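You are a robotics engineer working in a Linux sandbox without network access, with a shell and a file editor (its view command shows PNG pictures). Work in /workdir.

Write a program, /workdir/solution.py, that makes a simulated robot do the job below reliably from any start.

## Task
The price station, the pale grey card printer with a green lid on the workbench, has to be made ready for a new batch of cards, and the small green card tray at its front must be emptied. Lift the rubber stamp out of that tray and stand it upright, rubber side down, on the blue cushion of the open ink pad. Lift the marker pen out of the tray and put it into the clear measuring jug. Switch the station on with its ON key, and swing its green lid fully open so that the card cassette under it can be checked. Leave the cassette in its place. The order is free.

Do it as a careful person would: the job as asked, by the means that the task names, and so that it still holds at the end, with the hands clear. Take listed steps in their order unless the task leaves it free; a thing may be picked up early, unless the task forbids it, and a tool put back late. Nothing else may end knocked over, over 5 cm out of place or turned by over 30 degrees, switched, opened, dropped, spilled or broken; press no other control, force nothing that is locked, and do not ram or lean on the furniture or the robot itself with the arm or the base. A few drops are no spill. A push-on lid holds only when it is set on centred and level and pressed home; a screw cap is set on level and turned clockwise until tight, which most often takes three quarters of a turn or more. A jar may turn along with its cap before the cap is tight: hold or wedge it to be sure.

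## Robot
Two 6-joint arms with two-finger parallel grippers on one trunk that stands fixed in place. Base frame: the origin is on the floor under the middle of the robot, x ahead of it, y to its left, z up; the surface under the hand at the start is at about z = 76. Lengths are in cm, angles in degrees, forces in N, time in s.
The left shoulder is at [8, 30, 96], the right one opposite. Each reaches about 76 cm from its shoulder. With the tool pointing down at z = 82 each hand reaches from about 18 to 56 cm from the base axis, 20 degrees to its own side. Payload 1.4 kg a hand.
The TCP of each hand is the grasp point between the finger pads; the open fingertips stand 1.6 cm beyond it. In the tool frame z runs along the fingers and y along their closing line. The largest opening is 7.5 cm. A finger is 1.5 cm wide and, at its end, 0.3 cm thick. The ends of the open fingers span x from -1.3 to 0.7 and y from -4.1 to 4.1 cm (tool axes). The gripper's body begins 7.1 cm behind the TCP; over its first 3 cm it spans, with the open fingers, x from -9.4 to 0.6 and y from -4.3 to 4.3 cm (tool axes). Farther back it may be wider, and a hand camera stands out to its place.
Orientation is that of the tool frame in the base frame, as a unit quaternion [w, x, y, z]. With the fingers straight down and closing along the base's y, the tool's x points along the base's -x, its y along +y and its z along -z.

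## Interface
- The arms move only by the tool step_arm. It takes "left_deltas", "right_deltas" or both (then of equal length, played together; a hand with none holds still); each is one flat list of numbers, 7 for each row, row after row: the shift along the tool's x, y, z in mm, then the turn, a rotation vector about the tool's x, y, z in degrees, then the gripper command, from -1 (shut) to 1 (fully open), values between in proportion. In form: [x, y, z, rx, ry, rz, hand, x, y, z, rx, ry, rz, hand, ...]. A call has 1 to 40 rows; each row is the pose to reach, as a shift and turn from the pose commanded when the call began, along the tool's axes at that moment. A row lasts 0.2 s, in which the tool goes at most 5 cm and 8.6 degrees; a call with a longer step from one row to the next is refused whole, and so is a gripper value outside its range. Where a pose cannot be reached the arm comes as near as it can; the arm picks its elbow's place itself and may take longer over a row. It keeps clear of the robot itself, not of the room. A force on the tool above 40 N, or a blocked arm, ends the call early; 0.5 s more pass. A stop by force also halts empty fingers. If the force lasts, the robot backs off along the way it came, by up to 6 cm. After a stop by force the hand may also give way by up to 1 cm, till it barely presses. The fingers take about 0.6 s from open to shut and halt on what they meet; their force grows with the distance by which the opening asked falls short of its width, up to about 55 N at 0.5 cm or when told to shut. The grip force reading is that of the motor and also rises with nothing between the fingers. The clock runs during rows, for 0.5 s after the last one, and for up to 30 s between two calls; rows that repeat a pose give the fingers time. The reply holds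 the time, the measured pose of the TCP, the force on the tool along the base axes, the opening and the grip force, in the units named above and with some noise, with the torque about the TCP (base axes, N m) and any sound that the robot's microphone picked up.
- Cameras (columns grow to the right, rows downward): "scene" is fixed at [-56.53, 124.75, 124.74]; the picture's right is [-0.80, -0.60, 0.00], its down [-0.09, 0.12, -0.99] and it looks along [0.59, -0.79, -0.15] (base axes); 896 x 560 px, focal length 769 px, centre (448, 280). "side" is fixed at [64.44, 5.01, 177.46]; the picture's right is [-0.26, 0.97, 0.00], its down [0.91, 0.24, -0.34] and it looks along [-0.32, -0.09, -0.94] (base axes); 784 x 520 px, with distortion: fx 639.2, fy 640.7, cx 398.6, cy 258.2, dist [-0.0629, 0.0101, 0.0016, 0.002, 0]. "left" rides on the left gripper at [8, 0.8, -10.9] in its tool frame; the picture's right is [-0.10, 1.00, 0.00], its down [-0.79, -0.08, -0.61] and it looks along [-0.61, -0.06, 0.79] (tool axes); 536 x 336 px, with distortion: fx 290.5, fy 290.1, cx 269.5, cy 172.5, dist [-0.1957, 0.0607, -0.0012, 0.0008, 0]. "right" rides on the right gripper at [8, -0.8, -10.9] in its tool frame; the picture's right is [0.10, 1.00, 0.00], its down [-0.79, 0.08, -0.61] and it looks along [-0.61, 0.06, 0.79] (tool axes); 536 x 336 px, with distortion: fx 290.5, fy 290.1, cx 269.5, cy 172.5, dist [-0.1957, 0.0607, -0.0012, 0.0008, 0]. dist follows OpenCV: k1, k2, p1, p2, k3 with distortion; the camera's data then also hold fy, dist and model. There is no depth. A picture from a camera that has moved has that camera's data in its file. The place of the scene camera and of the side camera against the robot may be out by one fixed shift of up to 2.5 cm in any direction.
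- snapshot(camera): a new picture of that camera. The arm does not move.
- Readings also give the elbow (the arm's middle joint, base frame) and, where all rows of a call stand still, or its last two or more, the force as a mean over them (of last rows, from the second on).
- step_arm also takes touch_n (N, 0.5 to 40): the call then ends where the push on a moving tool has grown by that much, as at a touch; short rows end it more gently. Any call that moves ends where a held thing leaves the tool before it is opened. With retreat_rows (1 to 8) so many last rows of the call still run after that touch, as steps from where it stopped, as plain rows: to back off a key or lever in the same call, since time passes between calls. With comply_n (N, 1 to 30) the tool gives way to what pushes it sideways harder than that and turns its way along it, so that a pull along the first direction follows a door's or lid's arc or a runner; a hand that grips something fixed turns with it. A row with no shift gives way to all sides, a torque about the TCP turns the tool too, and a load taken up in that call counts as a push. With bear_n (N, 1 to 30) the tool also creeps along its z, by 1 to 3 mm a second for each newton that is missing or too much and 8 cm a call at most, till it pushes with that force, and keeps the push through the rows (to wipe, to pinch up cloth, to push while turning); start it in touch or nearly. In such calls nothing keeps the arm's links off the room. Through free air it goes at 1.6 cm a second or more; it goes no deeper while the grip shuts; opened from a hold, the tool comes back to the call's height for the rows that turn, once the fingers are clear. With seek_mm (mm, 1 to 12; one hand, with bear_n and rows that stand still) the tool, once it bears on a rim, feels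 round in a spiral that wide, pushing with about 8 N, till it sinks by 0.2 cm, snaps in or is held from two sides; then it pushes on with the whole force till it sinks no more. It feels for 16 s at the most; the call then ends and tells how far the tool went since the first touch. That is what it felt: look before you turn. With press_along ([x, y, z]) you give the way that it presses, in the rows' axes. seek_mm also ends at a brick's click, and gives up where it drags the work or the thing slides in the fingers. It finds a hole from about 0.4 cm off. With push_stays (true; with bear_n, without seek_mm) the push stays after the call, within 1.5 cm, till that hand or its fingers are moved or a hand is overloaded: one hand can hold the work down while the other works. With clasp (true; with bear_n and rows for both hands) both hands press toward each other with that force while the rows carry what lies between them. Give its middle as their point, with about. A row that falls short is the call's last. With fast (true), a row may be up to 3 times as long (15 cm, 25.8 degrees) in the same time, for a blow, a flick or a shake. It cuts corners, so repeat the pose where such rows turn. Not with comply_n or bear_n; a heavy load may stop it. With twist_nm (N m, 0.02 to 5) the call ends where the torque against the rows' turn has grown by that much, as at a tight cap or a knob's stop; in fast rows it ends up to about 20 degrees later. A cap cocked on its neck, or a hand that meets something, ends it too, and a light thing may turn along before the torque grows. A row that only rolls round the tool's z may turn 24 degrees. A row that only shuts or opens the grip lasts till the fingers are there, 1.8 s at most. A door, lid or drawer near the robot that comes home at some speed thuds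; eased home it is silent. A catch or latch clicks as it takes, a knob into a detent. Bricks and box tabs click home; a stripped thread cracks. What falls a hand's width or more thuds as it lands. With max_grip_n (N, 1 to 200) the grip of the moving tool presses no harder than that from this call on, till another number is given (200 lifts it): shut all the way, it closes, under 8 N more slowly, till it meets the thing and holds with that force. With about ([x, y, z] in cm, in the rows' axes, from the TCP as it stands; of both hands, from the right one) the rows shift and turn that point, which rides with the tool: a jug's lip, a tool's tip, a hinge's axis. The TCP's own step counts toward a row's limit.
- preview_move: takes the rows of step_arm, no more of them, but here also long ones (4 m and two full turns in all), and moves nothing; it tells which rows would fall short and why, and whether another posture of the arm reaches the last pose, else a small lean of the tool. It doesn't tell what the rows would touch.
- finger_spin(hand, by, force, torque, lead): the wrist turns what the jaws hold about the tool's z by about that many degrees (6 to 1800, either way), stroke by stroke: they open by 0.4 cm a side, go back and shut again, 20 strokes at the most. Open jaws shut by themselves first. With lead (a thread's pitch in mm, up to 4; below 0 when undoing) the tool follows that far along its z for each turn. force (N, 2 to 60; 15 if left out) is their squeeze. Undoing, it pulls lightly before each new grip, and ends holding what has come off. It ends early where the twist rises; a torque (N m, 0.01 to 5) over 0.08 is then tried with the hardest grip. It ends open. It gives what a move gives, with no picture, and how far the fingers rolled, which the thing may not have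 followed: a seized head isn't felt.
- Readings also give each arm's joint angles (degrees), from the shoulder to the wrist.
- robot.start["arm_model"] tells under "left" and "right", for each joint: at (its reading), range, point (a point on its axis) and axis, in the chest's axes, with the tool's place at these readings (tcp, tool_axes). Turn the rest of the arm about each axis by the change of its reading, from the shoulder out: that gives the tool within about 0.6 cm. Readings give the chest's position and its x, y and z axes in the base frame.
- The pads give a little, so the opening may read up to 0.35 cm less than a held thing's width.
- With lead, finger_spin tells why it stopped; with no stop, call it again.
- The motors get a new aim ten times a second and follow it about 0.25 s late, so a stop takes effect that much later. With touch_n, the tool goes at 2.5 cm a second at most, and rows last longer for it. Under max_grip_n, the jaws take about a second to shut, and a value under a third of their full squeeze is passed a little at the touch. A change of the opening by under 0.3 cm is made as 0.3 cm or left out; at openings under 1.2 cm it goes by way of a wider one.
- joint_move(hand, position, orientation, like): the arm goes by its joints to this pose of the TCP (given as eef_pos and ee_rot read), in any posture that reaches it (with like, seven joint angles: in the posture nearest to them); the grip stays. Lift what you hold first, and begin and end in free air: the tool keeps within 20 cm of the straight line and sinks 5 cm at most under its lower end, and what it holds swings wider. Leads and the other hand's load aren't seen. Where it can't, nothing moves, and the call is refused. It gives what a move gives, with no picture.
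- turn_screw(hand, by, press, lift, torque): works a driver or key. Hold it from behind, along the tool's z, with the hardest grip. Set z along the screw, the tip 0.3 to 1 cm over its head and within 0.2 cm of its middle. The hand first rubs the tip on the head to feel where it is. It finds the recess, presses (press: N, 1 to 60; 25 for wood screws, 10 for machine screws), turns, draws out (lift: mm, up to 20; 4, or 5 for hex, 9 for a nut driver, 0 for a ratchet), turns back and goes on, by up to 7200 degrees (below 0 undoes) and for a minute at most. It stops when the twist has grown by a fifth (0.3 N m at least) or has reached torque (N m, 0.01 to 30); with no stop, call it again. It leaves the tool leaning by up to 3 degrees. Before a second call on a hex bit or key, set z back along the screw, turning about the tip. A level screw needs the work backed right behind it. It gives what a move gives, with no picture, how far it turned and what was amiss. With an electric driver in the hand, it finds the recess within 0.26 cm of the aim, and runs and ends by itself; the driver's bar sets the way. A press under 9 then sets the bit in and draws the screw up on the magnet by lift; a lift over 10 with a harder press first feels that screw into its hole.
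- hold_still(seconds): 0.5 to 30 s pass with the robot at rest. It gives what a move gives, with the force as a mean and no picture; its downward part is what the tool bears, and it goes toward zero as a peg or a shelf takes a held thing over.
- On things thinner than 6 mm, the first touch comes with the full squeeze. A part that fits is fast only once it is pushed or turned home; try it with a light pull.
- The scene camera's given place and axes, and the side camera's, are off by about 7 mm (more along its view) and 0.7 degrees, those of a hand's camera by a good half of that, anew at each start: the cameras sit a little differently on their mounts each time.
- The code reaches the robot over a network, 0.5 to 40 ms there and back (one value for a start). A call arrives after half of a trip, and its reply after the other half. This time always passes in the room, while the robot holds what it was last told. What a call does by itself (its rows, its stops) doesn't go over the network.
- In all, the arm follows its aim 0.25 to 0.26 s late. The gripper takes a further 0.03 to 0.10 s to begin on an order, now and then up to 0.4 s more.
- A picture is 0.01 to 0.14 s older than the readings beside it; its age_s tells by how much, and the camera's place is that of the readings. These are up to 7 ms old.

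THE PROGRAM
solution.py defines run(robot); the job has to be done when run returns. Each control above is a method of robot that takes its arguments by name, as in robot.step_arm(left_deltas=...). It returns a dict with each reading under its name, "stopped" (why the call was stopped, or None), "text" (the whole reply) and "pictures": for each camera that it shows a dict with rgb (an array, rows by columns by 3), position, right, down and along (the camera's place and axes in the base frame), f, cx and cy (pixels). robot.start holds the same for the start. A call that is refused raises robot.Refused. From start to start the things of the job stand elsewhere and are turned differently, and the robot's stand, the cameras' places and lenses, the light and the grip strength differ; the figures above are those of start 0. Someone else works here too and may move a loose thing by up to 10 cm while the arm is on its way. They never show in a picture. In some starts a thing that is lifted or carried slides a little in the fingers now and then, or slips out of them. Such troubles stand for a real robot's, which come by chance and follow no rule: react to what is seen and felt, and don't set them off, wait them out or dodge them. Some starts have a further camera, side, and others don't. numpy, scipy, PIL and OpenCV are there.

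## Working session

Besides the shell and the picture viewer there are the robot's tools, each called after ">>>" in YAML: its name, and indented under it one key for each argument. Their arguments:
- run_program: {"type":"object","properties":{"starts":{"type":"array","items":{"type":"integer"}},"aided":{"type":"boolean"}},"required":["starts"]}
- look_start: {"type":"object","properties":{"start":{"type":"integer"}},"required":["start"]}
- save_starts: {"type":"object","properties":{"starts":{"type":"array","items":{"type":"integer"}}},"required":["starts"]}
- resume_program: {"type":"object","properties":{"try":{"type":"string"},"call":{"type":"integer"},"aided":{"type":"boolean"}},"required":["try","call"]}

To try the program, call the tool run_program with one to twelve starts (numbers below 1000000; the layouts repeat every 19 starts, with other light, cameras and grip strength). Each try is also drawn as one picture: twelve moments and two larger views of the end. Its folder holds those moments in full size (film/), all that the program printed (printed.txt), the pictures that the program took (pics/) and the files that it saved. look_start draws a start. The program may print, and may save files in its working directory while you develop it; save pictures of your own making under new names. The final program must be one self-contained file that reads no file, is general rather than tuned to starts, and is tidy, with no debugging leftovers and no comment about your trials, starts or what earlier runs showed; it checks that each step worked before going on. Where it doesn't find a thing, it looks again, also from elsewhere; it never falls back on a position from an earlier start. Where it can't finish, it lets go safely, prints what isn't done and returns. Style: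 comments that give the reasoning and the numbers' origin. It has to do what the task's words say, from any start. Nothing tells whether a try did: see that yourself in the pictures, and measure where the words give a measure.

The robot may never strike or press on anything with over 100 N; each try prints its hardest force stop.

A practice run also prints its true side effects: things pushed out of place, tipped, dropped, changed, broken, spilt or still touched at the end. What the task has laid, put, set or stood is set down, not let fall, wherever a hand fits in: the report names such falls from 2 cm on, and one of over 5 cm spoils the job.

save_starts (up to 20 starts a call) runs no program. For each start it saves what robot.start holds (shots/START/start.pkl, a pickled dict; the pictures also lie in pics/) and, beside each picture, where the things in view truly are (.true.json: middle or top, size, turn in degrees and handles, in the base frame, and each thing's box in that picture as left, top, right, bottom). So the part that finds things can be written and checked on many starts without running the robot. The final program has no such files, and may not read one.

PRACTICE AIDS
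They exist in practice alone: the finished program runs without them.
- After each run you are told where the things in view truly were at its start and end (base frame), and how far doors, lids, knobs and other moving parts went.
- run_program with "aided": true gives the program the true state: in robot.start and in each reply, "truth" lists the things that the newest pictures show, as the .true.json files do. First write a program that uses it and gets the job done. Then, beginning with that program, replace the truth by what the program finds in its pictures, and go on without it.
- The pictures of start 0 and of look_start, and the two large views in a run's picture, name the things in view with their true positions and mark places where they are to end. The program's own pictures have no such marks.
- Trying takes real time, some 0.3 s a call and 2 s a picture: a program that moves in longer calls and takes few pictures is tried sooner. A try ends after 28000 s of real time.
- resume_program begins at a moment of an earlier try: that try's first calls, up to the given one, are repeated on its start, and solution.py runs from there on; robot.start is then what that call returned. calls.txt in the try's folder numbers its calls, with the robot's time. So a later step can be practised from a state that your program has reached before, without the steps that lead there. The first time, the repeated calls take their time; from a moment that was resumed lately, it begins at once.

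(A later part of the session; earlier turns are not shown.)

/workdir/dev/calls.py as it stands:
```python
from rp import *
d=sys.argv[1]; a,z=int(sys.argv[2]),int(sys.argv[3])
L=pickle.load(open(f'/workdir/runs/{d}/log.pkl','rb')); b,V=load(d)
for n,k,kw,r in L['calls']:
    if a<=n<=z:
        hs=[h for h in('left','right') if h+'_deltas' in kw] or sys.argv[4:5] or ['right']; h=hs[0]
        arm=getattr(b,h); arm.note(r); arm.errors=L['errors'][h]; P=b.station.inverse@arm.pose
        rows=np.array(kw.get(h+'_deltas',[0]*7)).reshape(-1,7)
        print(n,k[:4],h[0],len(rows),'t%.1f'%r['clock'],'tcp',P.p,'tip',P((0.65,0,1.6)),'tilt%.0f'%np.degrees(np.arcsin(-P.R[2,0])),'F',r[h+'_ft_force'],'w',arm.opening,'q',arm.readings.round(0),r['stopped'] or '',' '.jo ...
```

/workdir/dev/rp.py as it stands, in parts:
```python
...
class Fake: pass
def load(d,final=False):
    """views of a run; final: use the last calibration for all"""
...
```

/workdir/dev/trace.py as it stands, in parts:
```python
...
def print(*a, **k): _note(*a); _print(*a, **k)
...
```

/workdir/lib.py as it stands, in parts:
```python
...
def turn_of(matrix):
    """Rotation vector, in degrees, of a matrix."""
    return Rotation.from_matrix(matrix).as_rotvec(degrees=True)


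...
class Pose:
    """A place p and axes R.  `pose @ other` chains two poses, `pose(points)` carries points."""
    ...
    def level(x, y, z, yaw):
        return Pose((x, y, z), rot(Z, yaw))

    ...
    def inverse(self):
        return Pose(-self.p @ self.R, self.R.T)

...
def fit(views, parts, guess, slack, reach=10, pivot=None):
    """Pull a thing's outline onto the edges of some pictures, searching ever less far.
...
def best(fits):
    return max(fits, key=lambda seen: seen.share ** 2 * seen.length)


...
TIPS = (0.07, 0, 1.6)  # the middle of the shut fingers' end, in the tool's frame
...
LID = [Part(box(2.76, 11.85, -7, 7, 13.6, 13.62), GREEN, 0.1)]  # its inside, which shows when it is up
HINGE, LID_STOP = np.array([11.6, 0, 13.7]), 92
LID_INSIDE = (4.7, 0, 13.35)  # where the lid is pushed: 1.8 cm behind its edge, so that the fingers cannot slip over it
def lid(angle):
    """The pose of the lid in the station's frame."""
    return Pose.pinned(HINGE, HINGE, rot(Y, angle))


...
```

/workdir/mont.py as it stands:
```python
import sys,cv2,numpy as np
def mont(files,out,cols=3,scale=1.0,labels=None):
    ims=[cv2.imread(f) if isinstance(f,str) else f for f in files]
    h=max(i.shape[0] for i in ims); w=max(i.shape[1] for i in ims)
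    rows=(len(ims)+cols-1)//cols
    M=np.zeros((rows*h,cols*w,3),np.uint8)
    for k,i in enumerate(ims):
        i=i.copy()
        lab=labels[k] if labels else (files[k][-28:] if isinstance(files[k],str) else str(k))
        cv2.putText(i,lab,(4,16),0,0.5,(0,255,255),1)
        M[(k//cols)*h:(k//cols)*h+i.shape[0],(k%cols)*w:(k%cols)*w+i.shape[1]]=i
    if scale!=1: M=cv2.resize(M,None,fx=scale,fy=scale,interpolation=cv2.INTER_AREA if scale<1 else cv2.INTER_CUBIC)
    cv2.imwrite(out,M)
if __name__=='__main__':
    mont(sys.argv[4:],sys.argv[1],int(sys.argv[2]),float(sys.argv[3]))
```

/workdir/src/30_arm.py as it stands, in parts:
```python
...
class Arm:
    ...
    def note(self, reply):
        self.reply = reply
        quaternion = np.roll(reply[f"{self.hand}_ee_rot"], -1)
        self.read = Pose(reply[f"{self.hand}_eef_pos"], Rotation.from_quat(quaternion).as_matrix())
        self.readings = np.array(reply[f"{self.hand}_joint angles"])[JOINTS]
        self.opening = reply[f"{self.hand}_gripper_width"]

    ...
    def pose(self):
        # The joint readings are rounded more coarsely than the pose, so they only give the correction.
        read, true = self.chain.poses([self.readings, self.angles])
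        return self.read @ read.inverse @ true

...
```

>>> run_program:
  starts: [19,20,21,22,23,24,25,26]

```text
start 19: the program ran to its end; ended at 395 s after 200 calls; force stops 0; side effects: none; picture: runs/027_start19/film.png
truly, at the start (base frame, cm): rubber stamp middle [49.0, -14.5, 82.3], turned 0.0 degrees; pad top [30.2, 5.0, 77.4], turned 30.0 degrees; marker pen middle [46.0, -8.8, 79.3], turned 0.0 degrees; measuring jug middle [53.5, 13.9, 83.2], turned -77.0 degrees; price station power key middle [55.2, -6.0, 88.6], slid to -0.0 (shut 0.0, open 0.2); price station lid middle [62.0, -12.0, 89.7], turned to -0.0 degrees (shut 0.0, open 92.0); price station print key middle [55.2, -18.0, 88.6], slid to -0.0 (shut 0.0, open 0.2); sponge middle [52.0, 43.0, 77.6]; ink pad middle [28.4, 8.1, 76.8], turned 30.0 degrees; price station middle [59.3, -11.9, 85.2], turned -90.0 degrees; returns card middle [55.0, 55.0, 76.0], turned -5.0 degrees; price station plug middle [77.8, -27.5, 84.8], turned -90.0 degrees; price station cord middle [75.7, -23.1, 77.5]; kitchen scale tare button middle [50.4, 65.5, 77.9], slid to -0.0 (shut 0.0, open 0.2); cleaning cloth middle [78.9, 15.6, 76.1], its own corners [[66.4, 28.7, 76.1], [65.5, 5.0, 76.3], [89.8, 3.6, 76.1], [90.7, 27.3, 76.2]], 100% lying open
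truly, at the end (base frame, cm): rubber stamp middle [30.1, 4.6, 81.3], turned 30.0 degrees; pad top [30.2, 5.0, 77.4], turned 30.0 degrees; marker pen middle [53.7, 15.2, 81.9], turned 119.0 degrees; measuring jug middle [53.5, 13.9, 83.2], turned -77.0 degrees; price station power key middle [55.2, -6.0, 88.6], slid to -0.0 (shut 0.0, open 0.2); price station lid middle [67.0, -12.0, 94.5], turned to 92.0 degrees (shut 0.0, open 92.0); kitchen scale tare button middle [50.4, 65.5, 77.9], slid to -0.0 (shut 0.0, open 0.2); sponge middle [52.0, 43.0, 77.6]; returns card middle [55.0, 55.0, 76.0], turned -5.0 degrees
truly, parts that move: price station power key slides from 0 (shut) to 2 (open) mm: -0 at the start, -0 to -0 on the way, -0 at the end; price station lid turns from 0 (shut) to 92 (open) degrees: -0 at the start, -0 to 92 on the way, 92 at the end; price station print key slides from 0 (shut) to 2 (open) mm: -0 at the start, -0 to -0 on the way, -0 at the end; kitchen scale tare button slides from 0 (shut) to 2 (open) mm: -0 at the start, -0 to -0 on the way, -0 at the end
Done: the pen is in the jug, the stamp is on the ink pad, the station is on and its lid is open.
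presses 1
calls 200 views 35 real s 421 cpu 33

start 20: the program ran to its end; ended at 519 s after 262 calls; force stops 0; side effects: none; picture: runs/027_start20/film.png
truly, at the start (base frame, cm): rubber stamp middle [49.0, -9.5, 82.3], turned 0.0 degrees; pad top [32.1, 13.0, 77.4], turned 72.0 degrees; marker pen middle [46.0, -3.8, 79.3], turned 0.0 degrees; measuring jug middle [52.0, 33.0, 83.2], turned 150.0 degrees; price station power key middle [55.2, -1.0, 88.6], slid to -0.0 (shut 0.0, open 0.2); price station lid middle [62.0, -7.0, 89.7], turned to -0.0 degrees (shut 0.0, open 92.0); ink pad middle [28.6, 14.1, 76.8], turned 72.0 degrees; price station print key middle [55.2, -13.0, 88.6], slid to -0.0 (shut 0.0, open 0.2); sponge middle [52.0, 48.0, 77.6]; price station middle [59.3, -6.9, 85.2], turned -90.0 degrees; returns card middle [55.0, 60.0, 76.0], turned -5.0 degrees; price station plug middle [77.8, -22.5, 84.8], turned -90.0 degrees; price station cord middle [75.7, -18.1, 77.5]; cleaning cloth middle [78.9, 20.6, 76.1], its own corners [[66.4, 33.7, 76.1], [65.5, 10.0, 76.3], [89.8, 8.6, 76.1], [90.7, 32.3, 76.2]], 100% lying open
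truly, at the end (base frame, cm): rubber stamp middle [32.0, 13.2, 81.3], turned 72.0 degrees; pad top [32.1, 13.0, 77.4], turned 72.0 degrees; marker pen middle [53.5, 31.5, 81.7], turned -24.0 degrees; measuring jug middle [52.0, 33.0, 83.2], turned 150.0 degrees; price station power key middle [55.2, -1.0, 88.6], slid to -0.0 (shut 0.0, open 0.2); price station lid middle [66.9, -7.0, 94.5], turned to 90.3 degrees (shut 0.0, open 92.0); sponge middle [52.0, 48.0, 77.6]; returns card middle [55.0, 60.0, 76.0], turned -5.0 degrees
truly, parts that move: price station power key slides from 0 (shut) to 2 (open) mm: -0 at the start, -0 to -0 on the way, -0 at the end; price station lid turns from 0 (shut) to 92 (open) degrees: -0 at the start, -0 to 90.3 on the way, 90.3 at the end; price station print key slides from 0 (shut) to 2 (open) mm: -0 at the start, -0 to -0 on the way, -0 at the end; kitchen scale tare button slides from 0 (shut) to 2 (open) mm: -0 at the start, -0 to -0 on the way, -0 at the end
   [call 68 step_arm stopped: stopped in row 13 (right hand): the held thing left the tool; the commanded pose is now the measured one]
Looking again: the right arm was stopped: stopped in row 13 (right hand): the held thing left the tool; the commanded pose is now the measured one.
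   [call 88 step_arm stopped: stopped in row 6 (left hand): the held thing left the tool; the commanded pose is now the measured one]
Looking again: the left arm was stopped: stopped in row 6 (left hand): the held thing left the tool; the commanded pose is now the measured one.
   [call 120 step_arm stopped: stopped in row 5 (left hand): the held thing left the tool; the commanded pose is now the measured one]
Looking again: the left arm was stopped: stopped in row 5 (left hand): the held thing left the tool; the commanded pose is now the measured one.
Done: the pen is in the jug, the stamp is on the ink pad, the station is on and its lid is open.
presses 1
calls 262 views 48 real s 562 cpu 49

start 21: the program ran to its end; ended at 398 s after 207 calls; force stops 0; side effects: none; picture: runs/027_start21/film.png
truly, at the start (base frame, cm): rubber stamp middle [49.0, -14.5, 82.3], turned 0.0 degrees; pad top [29.5, 22.4, 77.4], turned 139.0 degrees; marker pen middle [46.0, -8.8, 79.3], turned 0.0 degrees; measuring jug middle [49.8, 27.3, 83.2], turned 46.0 degrees; price station power key middle [55.2, -6.0, 88.6], slid to -0.0 (shut 0.0, open 0.2); price station lid middle [62.0, -12.0, 89.7], turned to -0.0 degrees (shut 0.0, open 92.0); ink pad middle [27.1, 19.7, 76.8], turned 139.0 degrees; price station print key middle [55.2, -18.0, 88.6], slid to -0.0 (shut 0.0, open 0.2); sponge middle [52.0, 43.0, 77.6]; price station middle [59.3, -11.9, 85.2], turned -90.0 degrees; returns card middle [55.0, 55.0, 76.0], turned -5.0 degrees; price station plug middle [77.8, -27.5, 84.8], turned -90.0 degrees; price station cord middle [75.7, -23.1, 77.5]; kitchen scale tare button middle [50.4, 65.5, 77.9], slid to -0.0 (shut 0.0, open 0.2)
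truly, at the end (base frame, cm): rubber stamp middle [29.6, 21.9, 81.3], turned 138.0 degrees; pad top [29.5, 22.4, 77.4], turned 139.0 degrees; marker pen middle [48.5, 25.8, 81.9], turned -70.0 degrees; measuring jug middle [49.8, 27.2, 83.2], turned 46.0 degrees; price station power key middle [55.2, -6.0, 88.6], slid to -0.0 (shut 0.0, open 0.2); price station lid middle [67.0, -12.0, 94.5], turned to 91.8 degrees (shut 0.0, open 92.0); kitchen scale tare button middle [50.4, 65.5, 77.9], slid to -0.0 (shut 0.0, open 0.2); sponge middle [52.0, 43.0, 77.6]; returns card middle [55.0, 55.0, 76.0], turned -5.0 degrees; ink pad middle [27.1, 19.7, 76.8], turned 139.0 degrees
truly, parts that move: price station power key slides from 0 (shut) to 2 (open) mm: -0 at the start, -0 to -0 on the way, -0 at the end; price station lid turns from 0 (shut) to 92 (open) degrees: -0 at the start, -0 to 91.8 on the way, 91.8 at the end; price station print key slides from 0 (shut) to 2 (open) mm: -0 at the start, -0 to -0 on the way, -0 at the end; kitchen scale tare button slides from 0 (shut) to 2 (open) mm: -0 at the start, -0 to -0 on the way, -0 at the end
Done: the pen is in the jug, the stamp is on the ink pad, the station is on and its lid is open.
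presses 1
calls 207 views 36 real s 432 cpu 31

start 22: the program ran to its end; ended at 358 s after 196 calls; force stops 0; side effects: none; picture: runs/027_start22/film.png
truly, at the start (base frame, cm): rubber stamp middle [49.0, -14.5, 82.3], turned 0.0 degrees; pad top [30.8, -4.4, 77.4], turned 6.0 degrees; marker pen middle [46.0, -8.8, 79.3], turned 0.0 degrees; measuring jug middle [42.4, 22.4, 83.2], turned -11.0 degrees; price station power key middle [55.2, -6.0, 88.6], slid to -0.0 (shut 0.0, open 0.2); price station lid middle [62.0, -12.0, 89.7], turned to -0.0 degrees (shut 0.0, open 92.0); price station print key middle [55.2, -18.0, 88.6], slid to -0.0 (shut 0.0, open 0.2); sponge middle [52.0, 43.0, 77.6]; price station middle [59.3, -11.9, 85.2], turned -90.0 degrees; ink pad middle [30.4, -0.8, 76.8], turned 6.0 degrees; returns card middle [55.0, 55.0, 76.0], turned -5.0 degrees; price station plug middle [77.8, -27.5, 84.8], turned -90.0 degrees; price station cord middle [75.7, -23.1, 77.5]; cleaning cloth middle [78.9, 15.6, 76.1], its own corners [[66.4, 28.7, 76.1], [65.5, 5.0, 76.3], [89.8, 3.6, 76.1], [90.7, 27.3, 76.2]], 100% lying open
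truly, at the end (base frame, cm): rubber stamp middle [30.5, -4.3, 81.3], turned 5.0 degrees; pad top [30.8, -4.4, 77.4], turned 6.0 degrees; marker pen middle [41.3, 22.6, 81.9], turned 0.0 degrees; measuring jug middle [42.4, 22.4, 83.2], turned -11.0 degrees; price station power key middle [55.3, -6.0, 88.6], slid to -0.0 (shut 0.0, open 0.2); price station lid middle [67.0, -12.0, 94.5], turned to 92.0 degrees (shut 0.0, open 92.0); sponge middle [52.0, 43.0, 77.6]; returns card middle [55.0, 55.0, 76.0], turned -5.0 degrees
truly, parts that move: price station power key slides from 0 (shut) to 2 (open) mm: -0 at the start, -0 to -0 on the way, -0 at the end; price station lid turns from 0 (shut) to 92 (open) degrees: -0 at the start, -0 to 92 on the way, 92 at the end; price station print key slides from 0 (shut) to 2 (open) mm: -0 at the start, -0 to -0 on the way, -0 at the end; kitchen scale tare button slides from 0 (shut) to 2 (open) mm: -0 at the start, -0 to -0 on the way, -0 at the end
Done: the pen is in the jug, the stamp is on the ink pad, the station is on and its lid is open.
presses 2
calls 196 views 36 real s 387 cpu 30

start 23: the program ran to its end; ended at 414 s after 210 calls; force stops 0; side effects: none; picture: runs/027_start23/film.png
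truly, at the start (base frame, cm): rubber stamp middle [49.0, -9.5, 82.3], turned 0.0 degrees; pad top [30.9, 34.2, 77.4], turned 169.0 degrees; marker pen middle [46.0, -3.8, 79.3], turned 0.0 degrees; measuring jug middle [53.7, 30.3, 83.2], turned -4.0 degrees; price station power key middle [55.2, -1.0, 88.6], slid to -0.0 (shut 0.0, open 0.2); price station lid middle [62.0, -7.0, 89.7], turned to -0.0 degrees (shut 0.0, open 92.0); ink pad middle [30.2, 30.6, 76.8], turned 169.0 degrees; price station print key middle [55.2, -13.0, 88.6], slid to -0.0 (shut 0.0, open 0.2); sponge middle [52.0, 48.0, 77.6]; card cassette middle [63.0, -7.0, 87.5], turned -90.0 degrees; price station middle [59.3, -6.9, 85.2], turned -90.0 degrees; returns card middle [55.0, 60.0, 76.0], turned -5.0 degrees; price station plug middle [77.8, -22.5, 84.8], turned -90.0 degrees; price station cord middle [75.7, -18.1, 77.5]; cleaning cloth middle [78.9, 20.6, 76.1], its own corners [[66.4, 33.7, 76.1], [65.5, 10.0, 76.3], [89.8, 8.6, 76.1], [90.7, 32.3, 76.2]], 100% lying open; kitchen scale tare button middle [50.4, 70.5, 77.9], slid to -0.0 (shut 0.0, open 0.2)
truly, at the end (base frame, cm): rubber stamp middle [31.1, 34.5, 81.3], turned -21.0 degrees; pad top [30.9, 34.2, 77.4], turned 169.0 degrees; marker pen middle [52.4, 30.0, 81.8], turned -25.0 degrees; measuring jug middle [53.7, 30.3, 83.2], turned -4.0 degrees; price station power key middle [55.2, -1.0, 88.6], slid to -0.0 (shut 0.0, open 0.2); price station lid middle [67.0, -7.0, 94.5], turned to 92.0 degrees (shut 0.0, open 92.0); ink pad middle [30.2, 30.6, 76.8], turned 169.0 degrees; sponge middle [52.0, 48.0, 77.6]; kitchen scale tare button middle [50.4, 70.5, 77.9], slid to -0.0 (shut 0.0, open 0.2); returns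 card middle [55.0, 60.0, 76.0], turned -5.0 degrees
truly, parts that move: price station power key slides from 0 (shut) to 2 (open) mm: -0 at the start, -0 to -0 on the way, -0 at the end; price station lid turns from 0 (shut) to 92 (open) degrees: -0 at the start, -0 to 92 on the way, 92 at the end; price station print key slides from 0 (shut) to 2 (open) mm: -0 at the start, -0 to -0 on the way, -0 at the end; kitchen scale tare button slides from 0 (shut) to 2 (open) mm: -0 at the start, -0 to -0 on the way, -0 at the end
Done: the pen is in the jug, the stamp is on the ink pad, the station is on and its lid is open.
presses 1
calls 210 views 37 real s 449 cpu 33

start 24: the program ran to its end; ended at 447 s after 239 calls; force stops 0; side effects: none; picture: runs/027_start24/film.png
truly, at the start (base frame, cm): rubber stamp middle [54.0, -19.5, 82.3], turned 0.0 degrees; pad top [31.1, 13.1, 77.4], turned -75.0 degrees; marker pen middle [51.0, -13.8, 79.3], turned 0.0 degrees; measuring jug middle [58.3, 12.9, 83.2], turned -25.0 degrees; price station power key middle [60.2, -11.0, 88.6], slid to -0.0 (shut 0.0, open 0.2); price station lid middle [67.0, -17.0, 89.7], turned to -0.0 degrees (shut 0.0, open 92.0); ink pad middle [34.6, 14.1, 76.8], turned -75.0 degrees; sponge middle [57.0, 38.0, 77.6]; price station print key middle [60.2, -23.0, 88.6], slid to -0.0 (shut 0.0, open 0.2); returns card middle [60.0, 50.0, 76.0], turned -5.0 degrees; card cassette middle [68.0, -17.0, 87.5], turned -90.0 degrees; price station middle [64.3, -16.9, 85.2], turned -90.0 degrees; kitchen scale tare button middle [55.4, 60.5, 77.9], slid to -0.0 (shut 0.0, open 0.2); price station plug middle [82.8, -32.5, 84.8], turned -90.0 degrees; price station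 cord middle [80.7, -28.1, 77.5]; kitchen scale middle [64.0, 66.0, 76.9], turned -90.0 degrees
truly, at the end (base frame, cm): rubber stamp middle [31.2, 13.7, 81.3], turned 109.0 degrees; pad top [31.1, 13.1, 77.4], turned -75.0 degrees; marker pen middle [57.3, 13.7, 81.9], turned 176.0 degrees; measuring jug middle [58.3, 12.9, 83.2], turned -25.0 degrees; price station power key middle [60.3, -11.0, 88.6], slid to -0.0 (shut 0.0, open 0.2); price station lid middle [72.1, -17.0, 94.5], turned to 92.0 degrees (shut 0.0, open 92.0); kitchen scale tare button middle [55.4, 60.5, 77.9], slid to -0.0 (shut 0.0, open 0.2); sponge middle [57.0, 38.0, 77.6]
truly, parts that move: price station power key slides from 0 (shut) to 2 (open) mm: -0 at the start, -0 to -0 on the way, -0 at the end; price station lid turns from 0 (shut) to 92 (open) degrees: -0 at the start, -0 to 92 on the way, 92 at the end; price station print key slides from 0 (shut) to 2 (open) mm: -0 at the start, -0 to -0 on the way, -0 at the end; kitchen scale tare button slides from 0 (shut) to 2 (open) mm: -0 at the start, -0 to -0 on the way, -0 at the end; right workbench drawer slides from 0 (shut) to 475 (open) mm: 0 at the start, 0 to 0 on the way, 0 at the end; middle workbench drawer slides from 0 (shut) to 475 (open) mm: 0 at the start, 0 to 0 on the way, 0 at the end
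Done: the pen is in the jug, the stamp is on the ink pad, the station is on and its lid is open.
presses 2
calls 239 views 39 real s 480 cpu 37

start 25: the program ran to its end; ended at 372 s after 197 calls; force stops 0; side effects: none; picture: runs/027_start25/film.png
truly, at the start (base frame, cm): rubber stamp middle [49.0, -19.5, 82.3], turned 0.0 degrees; pad top [34.0, -6.1, 77.4], turned 92.0 degrees; marker pen middle [46.0, -13.8, 79.3], turned 0.0 degrees; measuring jug middle [50.1, 7.7, 83.2], turned 1.0 degrees; price station power key middle [55.2, -11.0, 88.6], slid to -0.0 (shut 0.0, open 0.2); price station lid middle [62.0, -17.0, 89.7], turned to -0.0 degrees (shut 0.0, open 92.0); price station print key middle [55.2, -23.0, 88.6], slid to -0.0 (shut 0.0, open 0.2); sponge middle [52.0, 38.0, 77.6]; card cassette middle [63.0, -17.0, 87.5], turned -90.0 degrees; ink pad middle [30.4, -6.2, 76.8], turned 92.0 degrees; price station middle [59.3, -16.9, 85.2], turned -90.0 degrees; returns card middle [55.0, 50.0, 76.0], turned -5.0 degrees; kitchen scale tare button middle [50.4, 60.5, 77.9], slid to -0.0 (shut 0.0, open 0.2); price station plug middle [77.8, -32.5, 84.8], turned -90.0 degrees; price station cord middle [75.7, -28.1, 77.5]; kitchen scale middle [59.0, 66.0, 76.9], turned -90.0 degrees
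truly, at the end (base frame, cm): rubber stamp middle [34.2, -6.2, 81.3], turned 92.0 degrees; pad top [34.0, -6.1, 77.4], turned 92.0 degrees; marker pen middle [48.5, 7.3, 81.9], turned -63.0 degrees; measuring jug middle [50.1, 7.7, 83.2], turned 1.0 degrees; price station power key middle [55.3, -11.0, 88.6], slid to -0.0 (shut 0.0, open 0.2); price station lid middle [67.0, -17.0, 94.5], turned to 92.0 degrees (shut 0.0, open 92.0); kitchen scale tare button middle [50.4, 60.5, 77.9], slid to -0.0 (shut 0.0, open 0.2); sponge middle [52.0, 38.0, 77.6]; returns card middle [55.0, 50.0, 76.0], turned -5.0 degrees
truly, parts that move: price station power key slides from 0 (shut) to 2 (open) mm: -0 at the start, -0 to -0 on the way, -0 at the end; price station lid turns from 0 (shut) to 92 (open) degrees: -0 at the start, -0 to 92 on the way, 92 at the end; price station print key slides from 0 (shut) to 2 (open) mm: -0 at the start, -0 to -0 on the way, -0 at the end; kitchen scale tare button slides from 0 (shut) to 2 (open) mm: -0 at the start, -0 to -0 on the way, -0 at the end
Done: the pen is in the jug, the stamp is on the ink pad, the station is on and its lid is open.
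presses 1
calls 197 views 34 real s 396 cpu 30

start 26: the program ran to its end; ended at 442 s after 230 calls; force stops 0; side effects: none; picture: runs/027_start26/film.png
truly, at the start (base frame, cm): rubber stamp middle [49.0, -14.5, 82.3], turned 0.0 degrees; pad top [33.0, 22.8, 77.4], turned 31.0 degrees; marker pen middle [46.0, -8.8, 79.3], turned 0.0 degrees; measuring jug middle [51.8, 30.5, 83.2], turned 6.0 degrees; price station power key middle [55.2, -6.0, 88.6], slid to -0.0 (shut 0.0, open 0.2); price station lid middle [62.0, -12.0, 89.7], turned to -0.0 degrees (shut 0.0, open 92.0); ink pad middle [31.1, 25.9, 76.8], turned 31.0 degrees; price station print key middle [55.2, -18.0, 88.6], slid to -0.0 (shut 0.0, open 0.2); sponge middle [52.0, 43.0, 77.6]; price station middle [59.3, -11.9, 85.2], turned -90.0 degrees; returns card middle [55.0, 55.0, 76.0], turned -5.0 degrees; right workbench drawer middle [43.2, -3.5, 63.8], slid to 0.0 (shut 0.0, open 47.5); price station plug middle [77.8, -27.5, 84.8], turned -90.0 degrees; price station cord middle [75.7, -23.1, 77.5]; kitchen scale tare button middle [50.4, 65.5, 77.9], slid to -0.0 (shut 0.0, open 0.2); cleaning cloth middle [78.9, 15.6, 76.1], its own corners [[66.4, 28.7, 76.1], [65.5, 5.0, 76.3], [89.8, 3.6, 76.1], [90.7, 27.3, 76.2]], 100% lying open
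truly, at the end (base frame, cm): rubber stamp middle [32.6, 22.7, 81.3], turned 31.0 degrees; pad top [33.0, 22.8, 77.4], turned 32.0 degrees; marker pen middle [51.9, 30.3, 82.7], turned 0.0 degrees; measuring jug middle [51.8, 30.5, 83.2], turned 6.0 degrees; price station power key middle [55.2, -6.0, 88.6], slid to -0.0 (shut 0.0, open 0.2); price station lid middle [67.0, -12.0, 94.5], turned to 92.0 degrees (shut 0.0, open 92.0); kitchen scale tare button middle [50.4, 65.5, 77.9], slid to -0.0 (shut 0.0, open 0.2); sponge middle [52.0, 43.0, 77.6]; ink pad middle [31.1, 25.9, 76.8], turned 32.0 degrees; returns card middle [55.0, 55.0, 76.0], turned -5.0 degrees
truly, parts that move: price station power key slides from 0 (shut) to 2 (open) mm: -0 at the start, -0 to -0 on the way, -0 at the end; price station lid turns from 0 (shut) to 92 (open) degrees: -0 at the start, -0 to 92 on the way, 92 at the end; price station print key slides from 0 (shut) to 2 (open) mm: -0 at the start, -0 to -0 on the way, -0 at the end; right workbench drawer slides from 0 (shut) to 475 (open) mm: 0 at the start, 0 to 0 on the way, 0 at the end; kitchen scale tare button slides from 0 (shut) to 2 (open) mm: -0 at the start, -0 to -0 on the way, -0 at the end
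   [call 97 step_arm stopped: stopped in row 7 (left hand): the held thing left the tool; the commanded pose is now the measured one]
Looking again: the left arm was stopped: stopped in row 7 (left hand): the held thing left the tool; the commanded pose is now the measured one.
Done: the pen is in the jug, the stamp is on the ink pad, the station is on and its lid is open.
presses 1
calls 230 views 39 real s 470 cpu 36
```

```bash
cd /workdir/dev; cut -c1-150 ../runs/027_start20/trace.txt | grep -v "False False"; for r in "62 69 right" "83 89 left" "115 121 left"; do python3 calls.py 027_start20 $r | cut -c1-200; echo; done; cat /tmp/dry1.txt | cut -c1-170
```

```text
32 calibrated 55.3 -6.8 76.0 1.1 -0.6 1.7 -2.0 2.5 1.4 0.4 | 1.1 -3.0 3.2 -4.6 0.7 -1.3
35 spot rubber stamp v6 True 49.6 -9.0 78.3 2.2 1.3
39 spot ink pad v7 True 31.9 13.5 77.8 73.0 0.1
43 spot marker pen v8 True 46.2 -3.4 79.5 1.6 0.2
47 spot measuring jug v9 True 53.2 33.0 76.0 -0.0 0.1
47 arrived marker pen False -7.0 -36.4 3.6
58 plan marker pen 0.67 right -2.9 0.0 1.0 40.0 -3.0 76.8 72.0
63 spot marker pen v13 True 46.3 -3.5 79.7 1.4 0.3
67 took marker pen 1.6
   [call 68 step_arm stopped: stopped in row 13 (right hand): the held thing left the tool; the commanded pose is now the measured one]
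Looking again: the right arm was stopped: stopped in row 13 (right hand): the held thing left the tool; the commanded pose is now the measured one.
72 spot marker pen v14 True 38.6 -1.0 76.9 57.2 0.2
76 spot measuring jug v15 True 53.1 33.3 75.9 0.0 0.3
76 arrived marker pen False -14.6 -34.3 1.2
76 plan marker pen 0.68 left 5.5 0.0 0.9 None
80 spot marker pen v16 True 38.1 -0.9 76.2 56.3 0.1
   [call 88 step_arm stopped: stopped in row 6 (left hand): the held thing left the tool; the commanded pose is now the measured one]
Looking again: the left arm was stopped: stopped in row 6 (left hand): the held thing left the tool; the commanded pose is now the measured one.
93 spot marker pen v17 True 42.7 -4.3 76.9 51.1 0.7
97 spot measuring jug v18 True 53.1 33.3 75.9 0.0 0.4
97 arrived marker pen False -10.4 -37.5 1.3
108 plan marker pen 0.61 left -3.4 0.0 1.0 37.0 3.0 76.8 -126.0
112 spot marker pen v22 True 42.3 -4.0 76.7 50.4 0.1
119 took marker pen 1.6
   [call 120 step_arm stopped: stopped in row 5 (left hand): the held thing left the tool; the commanded pose is now the measured one]
Looking again: the left arm was stopped: stopped in row 5 (left hand): the held thing left the tool; the commanded pose is now the measured one.
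125 spot marker pen v23 True 39.2 -2.3 76.9 58.9 0.2
129 spot measuring jug v24 True 53.2 33.3 75.8 0.0 0.4
129 arrived marker pen False -14.0 -35.6 1.4
129 plan marker pen 0.65 left 5.5 0.0 0.9 None
133 spot marker pen v25 True 38.7 -2.2 76.3 57.8 0.3
141 took marker pen 1.71
160 spot measuring jug v31 True 53.5 33.1 76.0 -0.0 0.2
164 load 5.7 0.1 1.2 0.5 -148.5 -0.2 1.71
171 lowered 53.4 33.1 83.4 0
174 spot marker pen v33 True 53.1 32.4 81.4 -22.3 42.8
174 spot measuring jug v33 True 52.9 33.2 75.8 -0.0 0.2
174 arrived marker pen True 0.2 -0.8 5.6
178 spot rubber stamp v34 True 49.6 -8.8 78.1 2.6 1.9
182 spot ink pad v35 True 31.9 13.1 77.7 73.1 0.2
182 arrived rubber stamp False -15.8 -23.3 0.3
182 plan rubber stamp 0.95 right -0.5 0.0 6.0 None
187 spot rubber stamp v36 True 49.4 -9.2 78.5 1.2 1.2
191 took rubber stamp 3.0
197 spot ink pad v38 True 32.2 12.6 78.0 73.6 1.0
200 load -0.5 0.1 5.7 1.3 147.2 1.5 3.0
207 lowered 32.2 12.6 78.0 0.0
211 spot rubber stamp v40 True 32.1 13.1 77.3 72.8 0.5
211 spot ink pad v40 True 31.8 13.1 77.8 73.4 0.7
211 arrived rubber stamp True 0.1 -0.3 -0.6
216 station v41 56.0 -6.6 76.7 1.5
216 on False 0
224 station v42 55.9 -6.7 76.6 1.3
224 on True 1
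227 station v43 55.5 -6.9 76.3 1.1
227 lid False
231 station v44 55.5 -7.1 76.7 0.9
251 raised
254 station v45 55.5 -6.8 76.2 0.9
254 lid True
258 spot marker pen v46 True 53.4 32.4 81.1 -22.3 42.9
258 spot measuring jug v46 True 52.9 33.2 75.8 -0.0 0.2
258 arrived marker pen True 0.5 -0.8 5.4
261 spot rubber stamp v47 True 32.2 13.1 77.3 72.4 1.2
261 spot ink pad v47 True 31.8 13.1 77.9 73.2 0.8
261 arrived rubber stamp True 0.1 -0.3 -0.6
Done: the pen is in the jug, the stamp is on the ink pad, the station is on and its lid is open.
62 hold r 1 t129.3 tcp [-12.07   3.41   9.44] tip [-12.11   3.43   7.72] tilt21 F [0.6, -0.6, 1.2] w 4.52 q [ 35.  40.  81.  46. 100.  34.]  
64 step r 4 t131.0 tcp [-12.17   3.27   6.51] tip [-12.25   3.26   4.79] tilt19 F [-1.3, 0.0, 1.8] w 4.52 q [ 35.  43.  82.  44. 101.  34.]  
65 step r 3 t132.1 tcp [-12.07   3.49   4.56] tip [-12.14   3.48   2.83] tilt20 F [0.4, -0.4, 2.3] w 4.52 q [ 35.  45.  83.  40. 100.  35.]  
66 step r 2 t134.7 tcp [-12.12   3.37   4.35] tip [-12.19   3.37   2.62] tilt20 F [-2.1, -1.4, 1.1] w 1.6 q [ 35.  45.  84.  39. 101.  35.]  
67 step r 6 t136.4 tcp [-12.62   3.12   7.78] tip [-12.74   3.09   6.05] tilt18 F [-3.4, -2.5, -2.7] w 1.6 q [ 35.  42.  80.  47. 100.  35.]  
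68 step r 22 t139.6 tcp [-15.34   1.66  10.57] tip [-15.45   1.56   8.85] tilt17 F [0.1, 0.2, -0.6] w 0.0 q [ 34.  33.  88.  46.  85. -11.] stopped in row 13 (right hand): the held thing left the tool
69 hold r 1 t140.6 tcp [-15.35   1.7   10.57] tip [-15.46   1.6    8.85] tilt17 F [0.3, 1.2, -0.4] w 0.0 q [ 34.  34.  88.  46.  85. -11.]  

83 step l 2 t166.5 tcp [-14.51  10.69   1.16] tip [-15.33   9.54   0.18] tilt-33 F [-6.4, 3.4, 3.4] w 4.41 q [21. 58. 78. 51. 56. 74.]  
84 step l 2 t167.4 tcp [-14.44  10.67   1.18] tip [-15.26   9.51   0.2 ] tilt-33 F [-1.8, 2.9, 4.7] w 4.37 q [21. 58. 78. 51. 56. 74.]  
85 step l 2 t168.4 tcp [-14.43  10.67   1.15] tip [-15.25   9.48   0.19] tilt-34 F [0.9, 1.8, 4.3] w 4.37 q [21. 58. 78. 51. 56. 74.]  
86 step l 2 t169.3 tcp [-14.42  10.67   1.14] tip [-15.24   9.49   0.17] tilt-34 F [1.5, 2.5, 4.3] w 4.37 q [21. 58. 78. 50. 56. 74.]  
87 step l 2 t171.8 tcp [-14.24  10.56   1.14] tip [-15.04   9.38   0.16] tilt-33 F [3.7, 1.2, 3.7] w 1.71 q [21. 58. 78. 50. 56. 74.]  
88 step l 6 t174.7 tcp [-14.08  10.3    3.63] tip [-14.85   9.15   2.6 ] tilt-31 F [-0.1, 0.0, -1.1] w 0.0 q [22. 54. 79. 52. 58. 75.] stopped in row 6 (left hand): the held thing left the tool; the c
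89 hold l 1 t175.7 tcp [-14.08  10.3    3.63] tip [-14.85   9.15   2.6 ] tilt-31 F [-0.2, 0.2, -0.2] w 0.0 q [22. 54. 79. 52. 58. 75.]  

115 step l 2 t236.2 tcp [-15.48   0.57   1.29] tip [-15.25   0.86  -0.39] tilt10 F [-3.4, 5.1, 1.3] w 4.52 q [ 49.  62.  56.  59.  79. -82.]  
116 step l 2 t237.2 tcp [-15.45   0.54   1.32] tip [-15.22   0.82  -0.37] tilt10 F [-0.9, 0.7, 0.2] w 4.52 q [ 49.  62.  56.  59.  79. -82.]  
117 step l 2 t238.1 tcp [-15.3    0.43   1.59] tip [-15.06   0.71  -0.1 ] tilt10 F [-5.5, 4.6, -0.3] w 4.52 q [ 49.  62.  55.  59.  79. -81.]  
118 step l 2 t240.6 tcp [-15.33   0.4    1.54] tip [-15.09   0.68  -0.15] tilt10 F [-1.4, 1.7, 0.3] w 1.6 q [ 49.  62.  55.  59.  79. -81.]  
119 step l 6 t242.3 tcp [-15.87   0.98   4.63] tip [-15.68   1.31   2.94] tilt10 F [-2.0, 1.7, -3.0] w 1.6 q [ 49.  60.  51.  67.  79. -81.]  
120 step l 40 t244.3 tcp [-15.74   1.11   9.9 ] tip [-15.55   1.44   8.21] tilt10 F [-4.2, 3.0, -0.3] w 0.08 q [ 49.  58.  42.  77.  79. -78.] stopped in row 5 (left hand): the held thing left the too
121 hold l 1 t245.3 tcp [-15.73   1.11   9.9 ] tip [-15.54   1.44   8.22] tilt9 F [-3.0, 2.7, -0.5] w 0.08 q [ 49.  58.  42.  77.  79. -78.]  

0/0 J53,15 P30,5 penl0.68>40,-3 penl0.72 ampr0.98 L25   |  19s
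1/0 J53,32 P32,13 penr0.69>40,-3 penl0.72 ampr0.98 L25   |  18s
2/0 J49,26 P30,22 penr0.69>40,-9 penl0.72 ampr0.89 L26   |  18s
3/0 J41,23 P31,-4 penl0.63>40,-6 c0.33 penl0.72 ampr0.98 L26   | jug 1.1 l@-15,42,14#19 16s
4/0 J52,30 P31,34 penl0.69>40,-3 penl0.72 ampl0.95 L29   |  19s
5/0 J57,13 P31,13 penr0.68>49,-6 penl0.72 ampr0.98 L25   |  17s
6/0 J49,8 P34,-6 penr0.64>31,12 penl0.72 ampr0.98 L25   |  19s
7/0 J50,30 P33,23 penr0.69>40,-9 penl0.72 ampr0.95 L25   |  19s
8/0 J64,22 P32,20 penr0.69>46,-6 penl0.72 ampr0.95 L26   |  18s
9/0 J51,12 P30,25 penr0.68>43,-6 penl0.72 ampr0.59 L27   | body 1.0 takerubr@-7,-3,10#18 20s
10/0 J53,20 P37,20 penr0.69>40,-12 penl0.72 ampr0.91 L25   |  18s
11/0 J52,6 P29,6 penr0.68>40,-6 penl0.72 ampr0.98 L27   |  22s
12/0 J54,14 P30,-1 penr0.66>37,12 penl0.72 ampr0.98 L26   |  19s
13/0 J54,15 P38,40 penr0.68>49,-6 penl0.72 ampr0.95>43,-9 ampl0.99 L30   |  27s
14/0 J54,22 P29,31 penr0.69>40,-12 penl0.72 ampl0.35 L29   | body 0.7 takerubl@-6,-2,8#0 27s
15/0 J53,14 P32,15 penl0.68>40,-3 penl0.72 ampr0.98 L26   |  21s
16/0 J56,23 P35,23 penr0.69>40,-9 penl0.72 ampr0.89 L27   |  19s
17/0 J45,14 P27,13 penr0.69>40,-3 penr0.72 ampr0.98 L25   |  20s
18/0 J52,5 P22,20 penr0.69>34,-12 penr0.72 ampr0.98 L27   |  22s
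0/1 J59,17 P35,12 penl0.68>40,-3 penl0.72 ampr0.98 L26   |  19s
1/1 J60,30 P34,10 penl0.66>46,18 penl0.69 ampr0.98 L27   |  18s
2/1 J43,28 P27,22 penr0.69>40,-9 penl0.72 ampr0.82 L26   |  19s
3/1 J38,18 P30,-5 penr0.69>40,-9 penr0.72 ampr0.98 L25   |  16s
4/1 J58,33 P25,32 penr0.69>40,-3 penl0.72 ampl0.95 L30   |  19s
5/1 J59,21 P31,11 penr0.69>46,-12 penl0.72 ampr0.98 L26 SHORT1  |  17s
6/1 J48,15 P31,-11 penr0.64>31,12 penl0.72 ampr0.98 L25   |  17s
7/1 J53,30 P32,31 penr0.69>40,-9 penl0.72 ampl0.89 L27   |  18s
8/1 J62,18 P32,26 penr0.69>46,-3 penl0.72 ampr0.89 L28   |  18s
9/1 J52,17 P24,25 penr0.68>43,-6 penl0.72 ampr0.35 L27   | body 0.7 takerubr@-6,-3,10#18 25s
10/1 J60,20 P37,15 penr0.69>40,-12 penl0.72 ampr0.98 L25 SHORT1  |  16s
11/1 J55,11 P34,13 penr0.68>40,-6 penl0.72 ampr0.98 L26   |  19s
12/1 J48,20 P36,-5 penr0.64>31,15 penl0.72 ampr0.98 L25   |  16s
13/1 J47,10 P40,39 penr0.68>43,-12 penr0.72 ampr0.95>43,-9 ampl0.99 L31   |  24s
14/1 J58,16 P32,33 penr0.68>43,-6 penl0.72 ampl0.35 L27   | body 0.7 takerubl@-6,-2,8#0 25s
15/1 J56,16 P37,7 penl0.68>43,-3 c0.25 penl0.72 ampr0.98 L25   |  18s
16/1 J51,29 P32,23 penr0.69>40,-9 penl0.72 ampr0.95 L27   |  19s
17/1 J42,14 P27,6 penr0.69>40,-3 penr0.72 ampr0.98 L25   | handle 0.8 gor@-15,1,6#89 19s
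18/1 J59,12 P25,27 penr0.69>34,-12 penl0.72 ampr0.30 L30   | body 0.5 takerubr@-7,-3,8#28 32s
```

View /workdir/runs/027_start20/film.png

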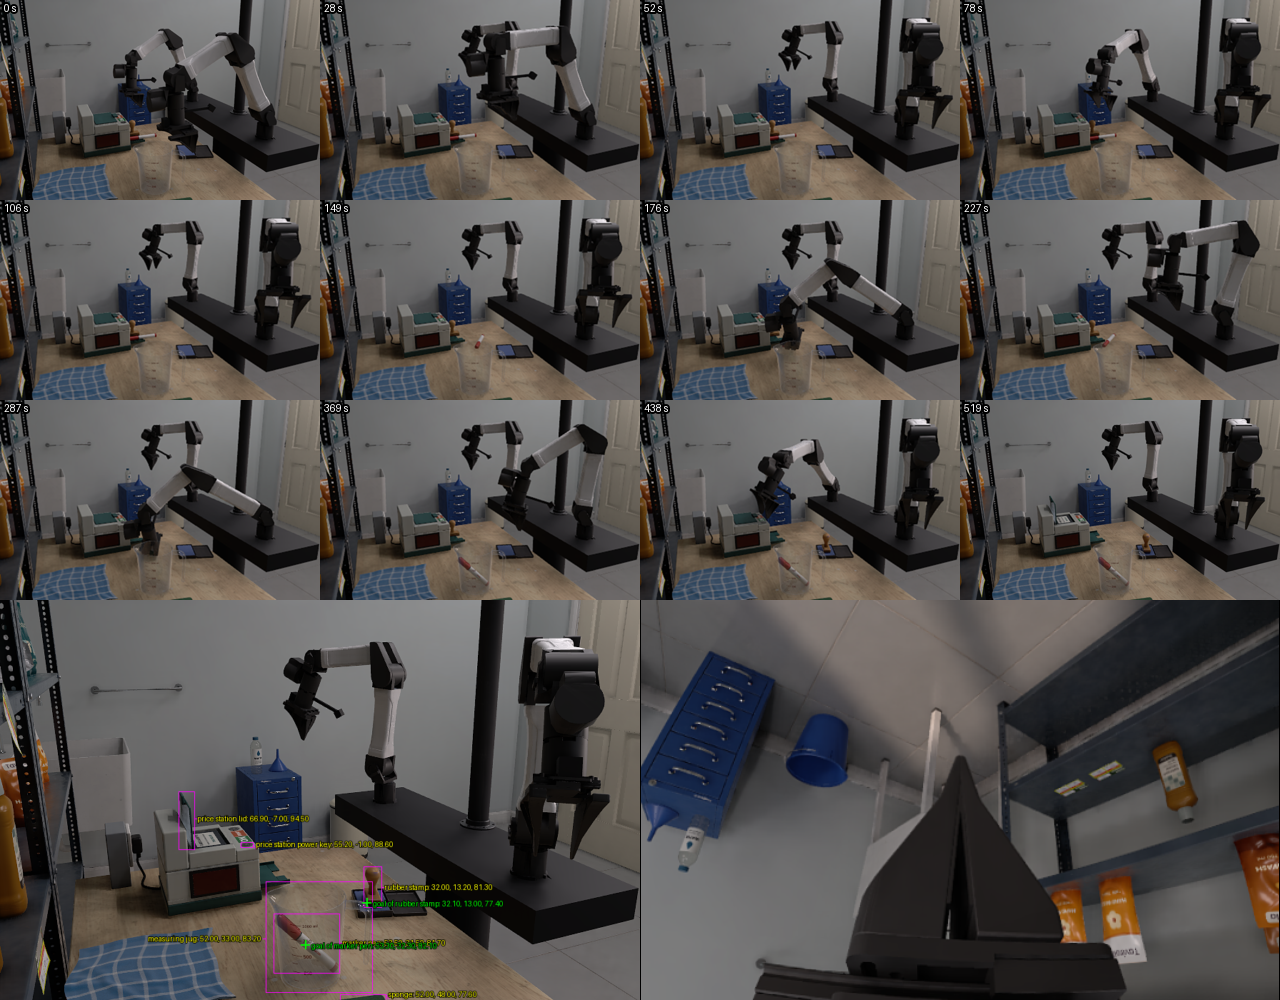

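```bash
cd /workdir/dev; cat > t_push.py <<'EOF'
from rp import *
for d in sys.argv[1:]:
    L=pickle.load(open(f'/workdir/runs/{d}/log.pkl','rb')); b,V=load(d); tr=[l.split() for l in open(f'/workdir/runs/{d}/trace.txt')]
    k=[i for i,l in enumerate(tr) if l[1:2]==['raised']][0]; n=int(tr[k][0]); S=Pose.level(*map(float,tr[k-1][3:7]))
    a=b.right; a.errors=L['errors']['right']; row=[]
    for m,kk,kw,r in L['calls']:
        if n-6<=m<n: a.note(r); t=S.inverse(a.pose(TIPS)); row.append('%.2f(%.0f)'%(t[0],r['right_ft_force'][0]))
    R=Fake(); i=int(tr[k+1][2][1:]); v=V[i]; S2=Pose.level(*map(float,tr[k+1][3:7])); hinge=S2@Pose(HINGE)
    seen=best(fit([v],LID,S2@lid(an),(.2,.2,.2,.3,6,.3),pivot=hinge) for an in range(0,97,8))
    print(d,*row,'z%.1f'%t[2],'seen %.1f (%.2f)'%(turn_of(S2.R.T@seen.pose.R)[1],seen.share))
print([lid(a)(LID_INSIDE).round(2) for a in (92,95,98)])
EOF
python3 t_push.py $(cd ../runs; ls -d 026_* 027_*)
```

```text
026_start12 11.32(-5) 11.73(-6) 11.74(-7) 11.74(-8) 11.73(-9) 11.73(-10) z19.6 seen 92.7 (0.88)
026_start16 11.38(-6) 11.82(-6) 11.82(-5) 11.83(-5) 11.82(-4) 11.82(-5) z20.6 seen 92.0 (0.94)
026_start17 11.38(-7) 11.88(-7) 11.89(-7) 11.89(-7) 11.84(-6) 11.84(-5) z20.4 seen 88.5 (0.82)
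026_start18 11.52(-5) 11.68(-7) 11.69(-8) 11.67(-6) 11.69(-10) 11.65(-11) z19.4 seen 92.0 (0.96)
026_start5 11.39(-7) 11.86(-12) 11.93(-7) 11.92(-6) 11.91(-3) 11.91(-4) z20.5 seen 89.8 (0.88)
026_start8 11.36(-7) 11.61(-9) 11.60(-12) 11.60(-14) 11.62(-15) 11.90(-14) z18.5 seen 90.4 (0.83)
027_start19 11.44(-6) 11.60(-9) 11.60(-8) 11.62(-10) 11.60(-12) 11.59(-14) z19.1 seen 90.9 (0.87)
027_start20 11.44(-1) 11.76(-6) 11.84(-7) 11.84(-4) 11.87(-3) 11.88(-4) z20.7 seen 89.3 (0.84)
027_start21 11.52(-5) 11.81(-5) 11.82(-5) 11.86(-6) 11.87(-6) 11.91(-4) z21.2 seen 91.8 (0.91)
027_start22 11.35(-5) 11.64(-7) 11.66(-9) 11.68(-12) 11.68(-11) 11.67(-9) z18.9 seen 92.3 (0.91)
027_start23 11.43(-6) 11.65(-7) 11.64(-9) 11.66(-10) 11.64(-11) 11.65(-12) z18.9 seen 92.0 (0.81)
027_start24 11.43(-6) 11.92(-7) 11.97(-6) 11.96(-5) 11.96(-5) 11.94(-1) z20.5 seen 87.8 (0.98)
027_start25 11.45(-6) 11.69(-8) 11.69(-10) 11.66(-10) 11.68(-11) 11.67(-14) z19.0 seen 92.4 (0.91)
027_start26 11.49(-6) 11.61(-7) 11.62(-8) 11.60(-9) 11.62(-10) 11.62(-12) z19.6 seen 92.5 (0.93)
[array([11.49,  0.  , 20.61]), array([11.85,  0.  , 20.6 ]), array([12.21,  0.  , 20.58])]
```

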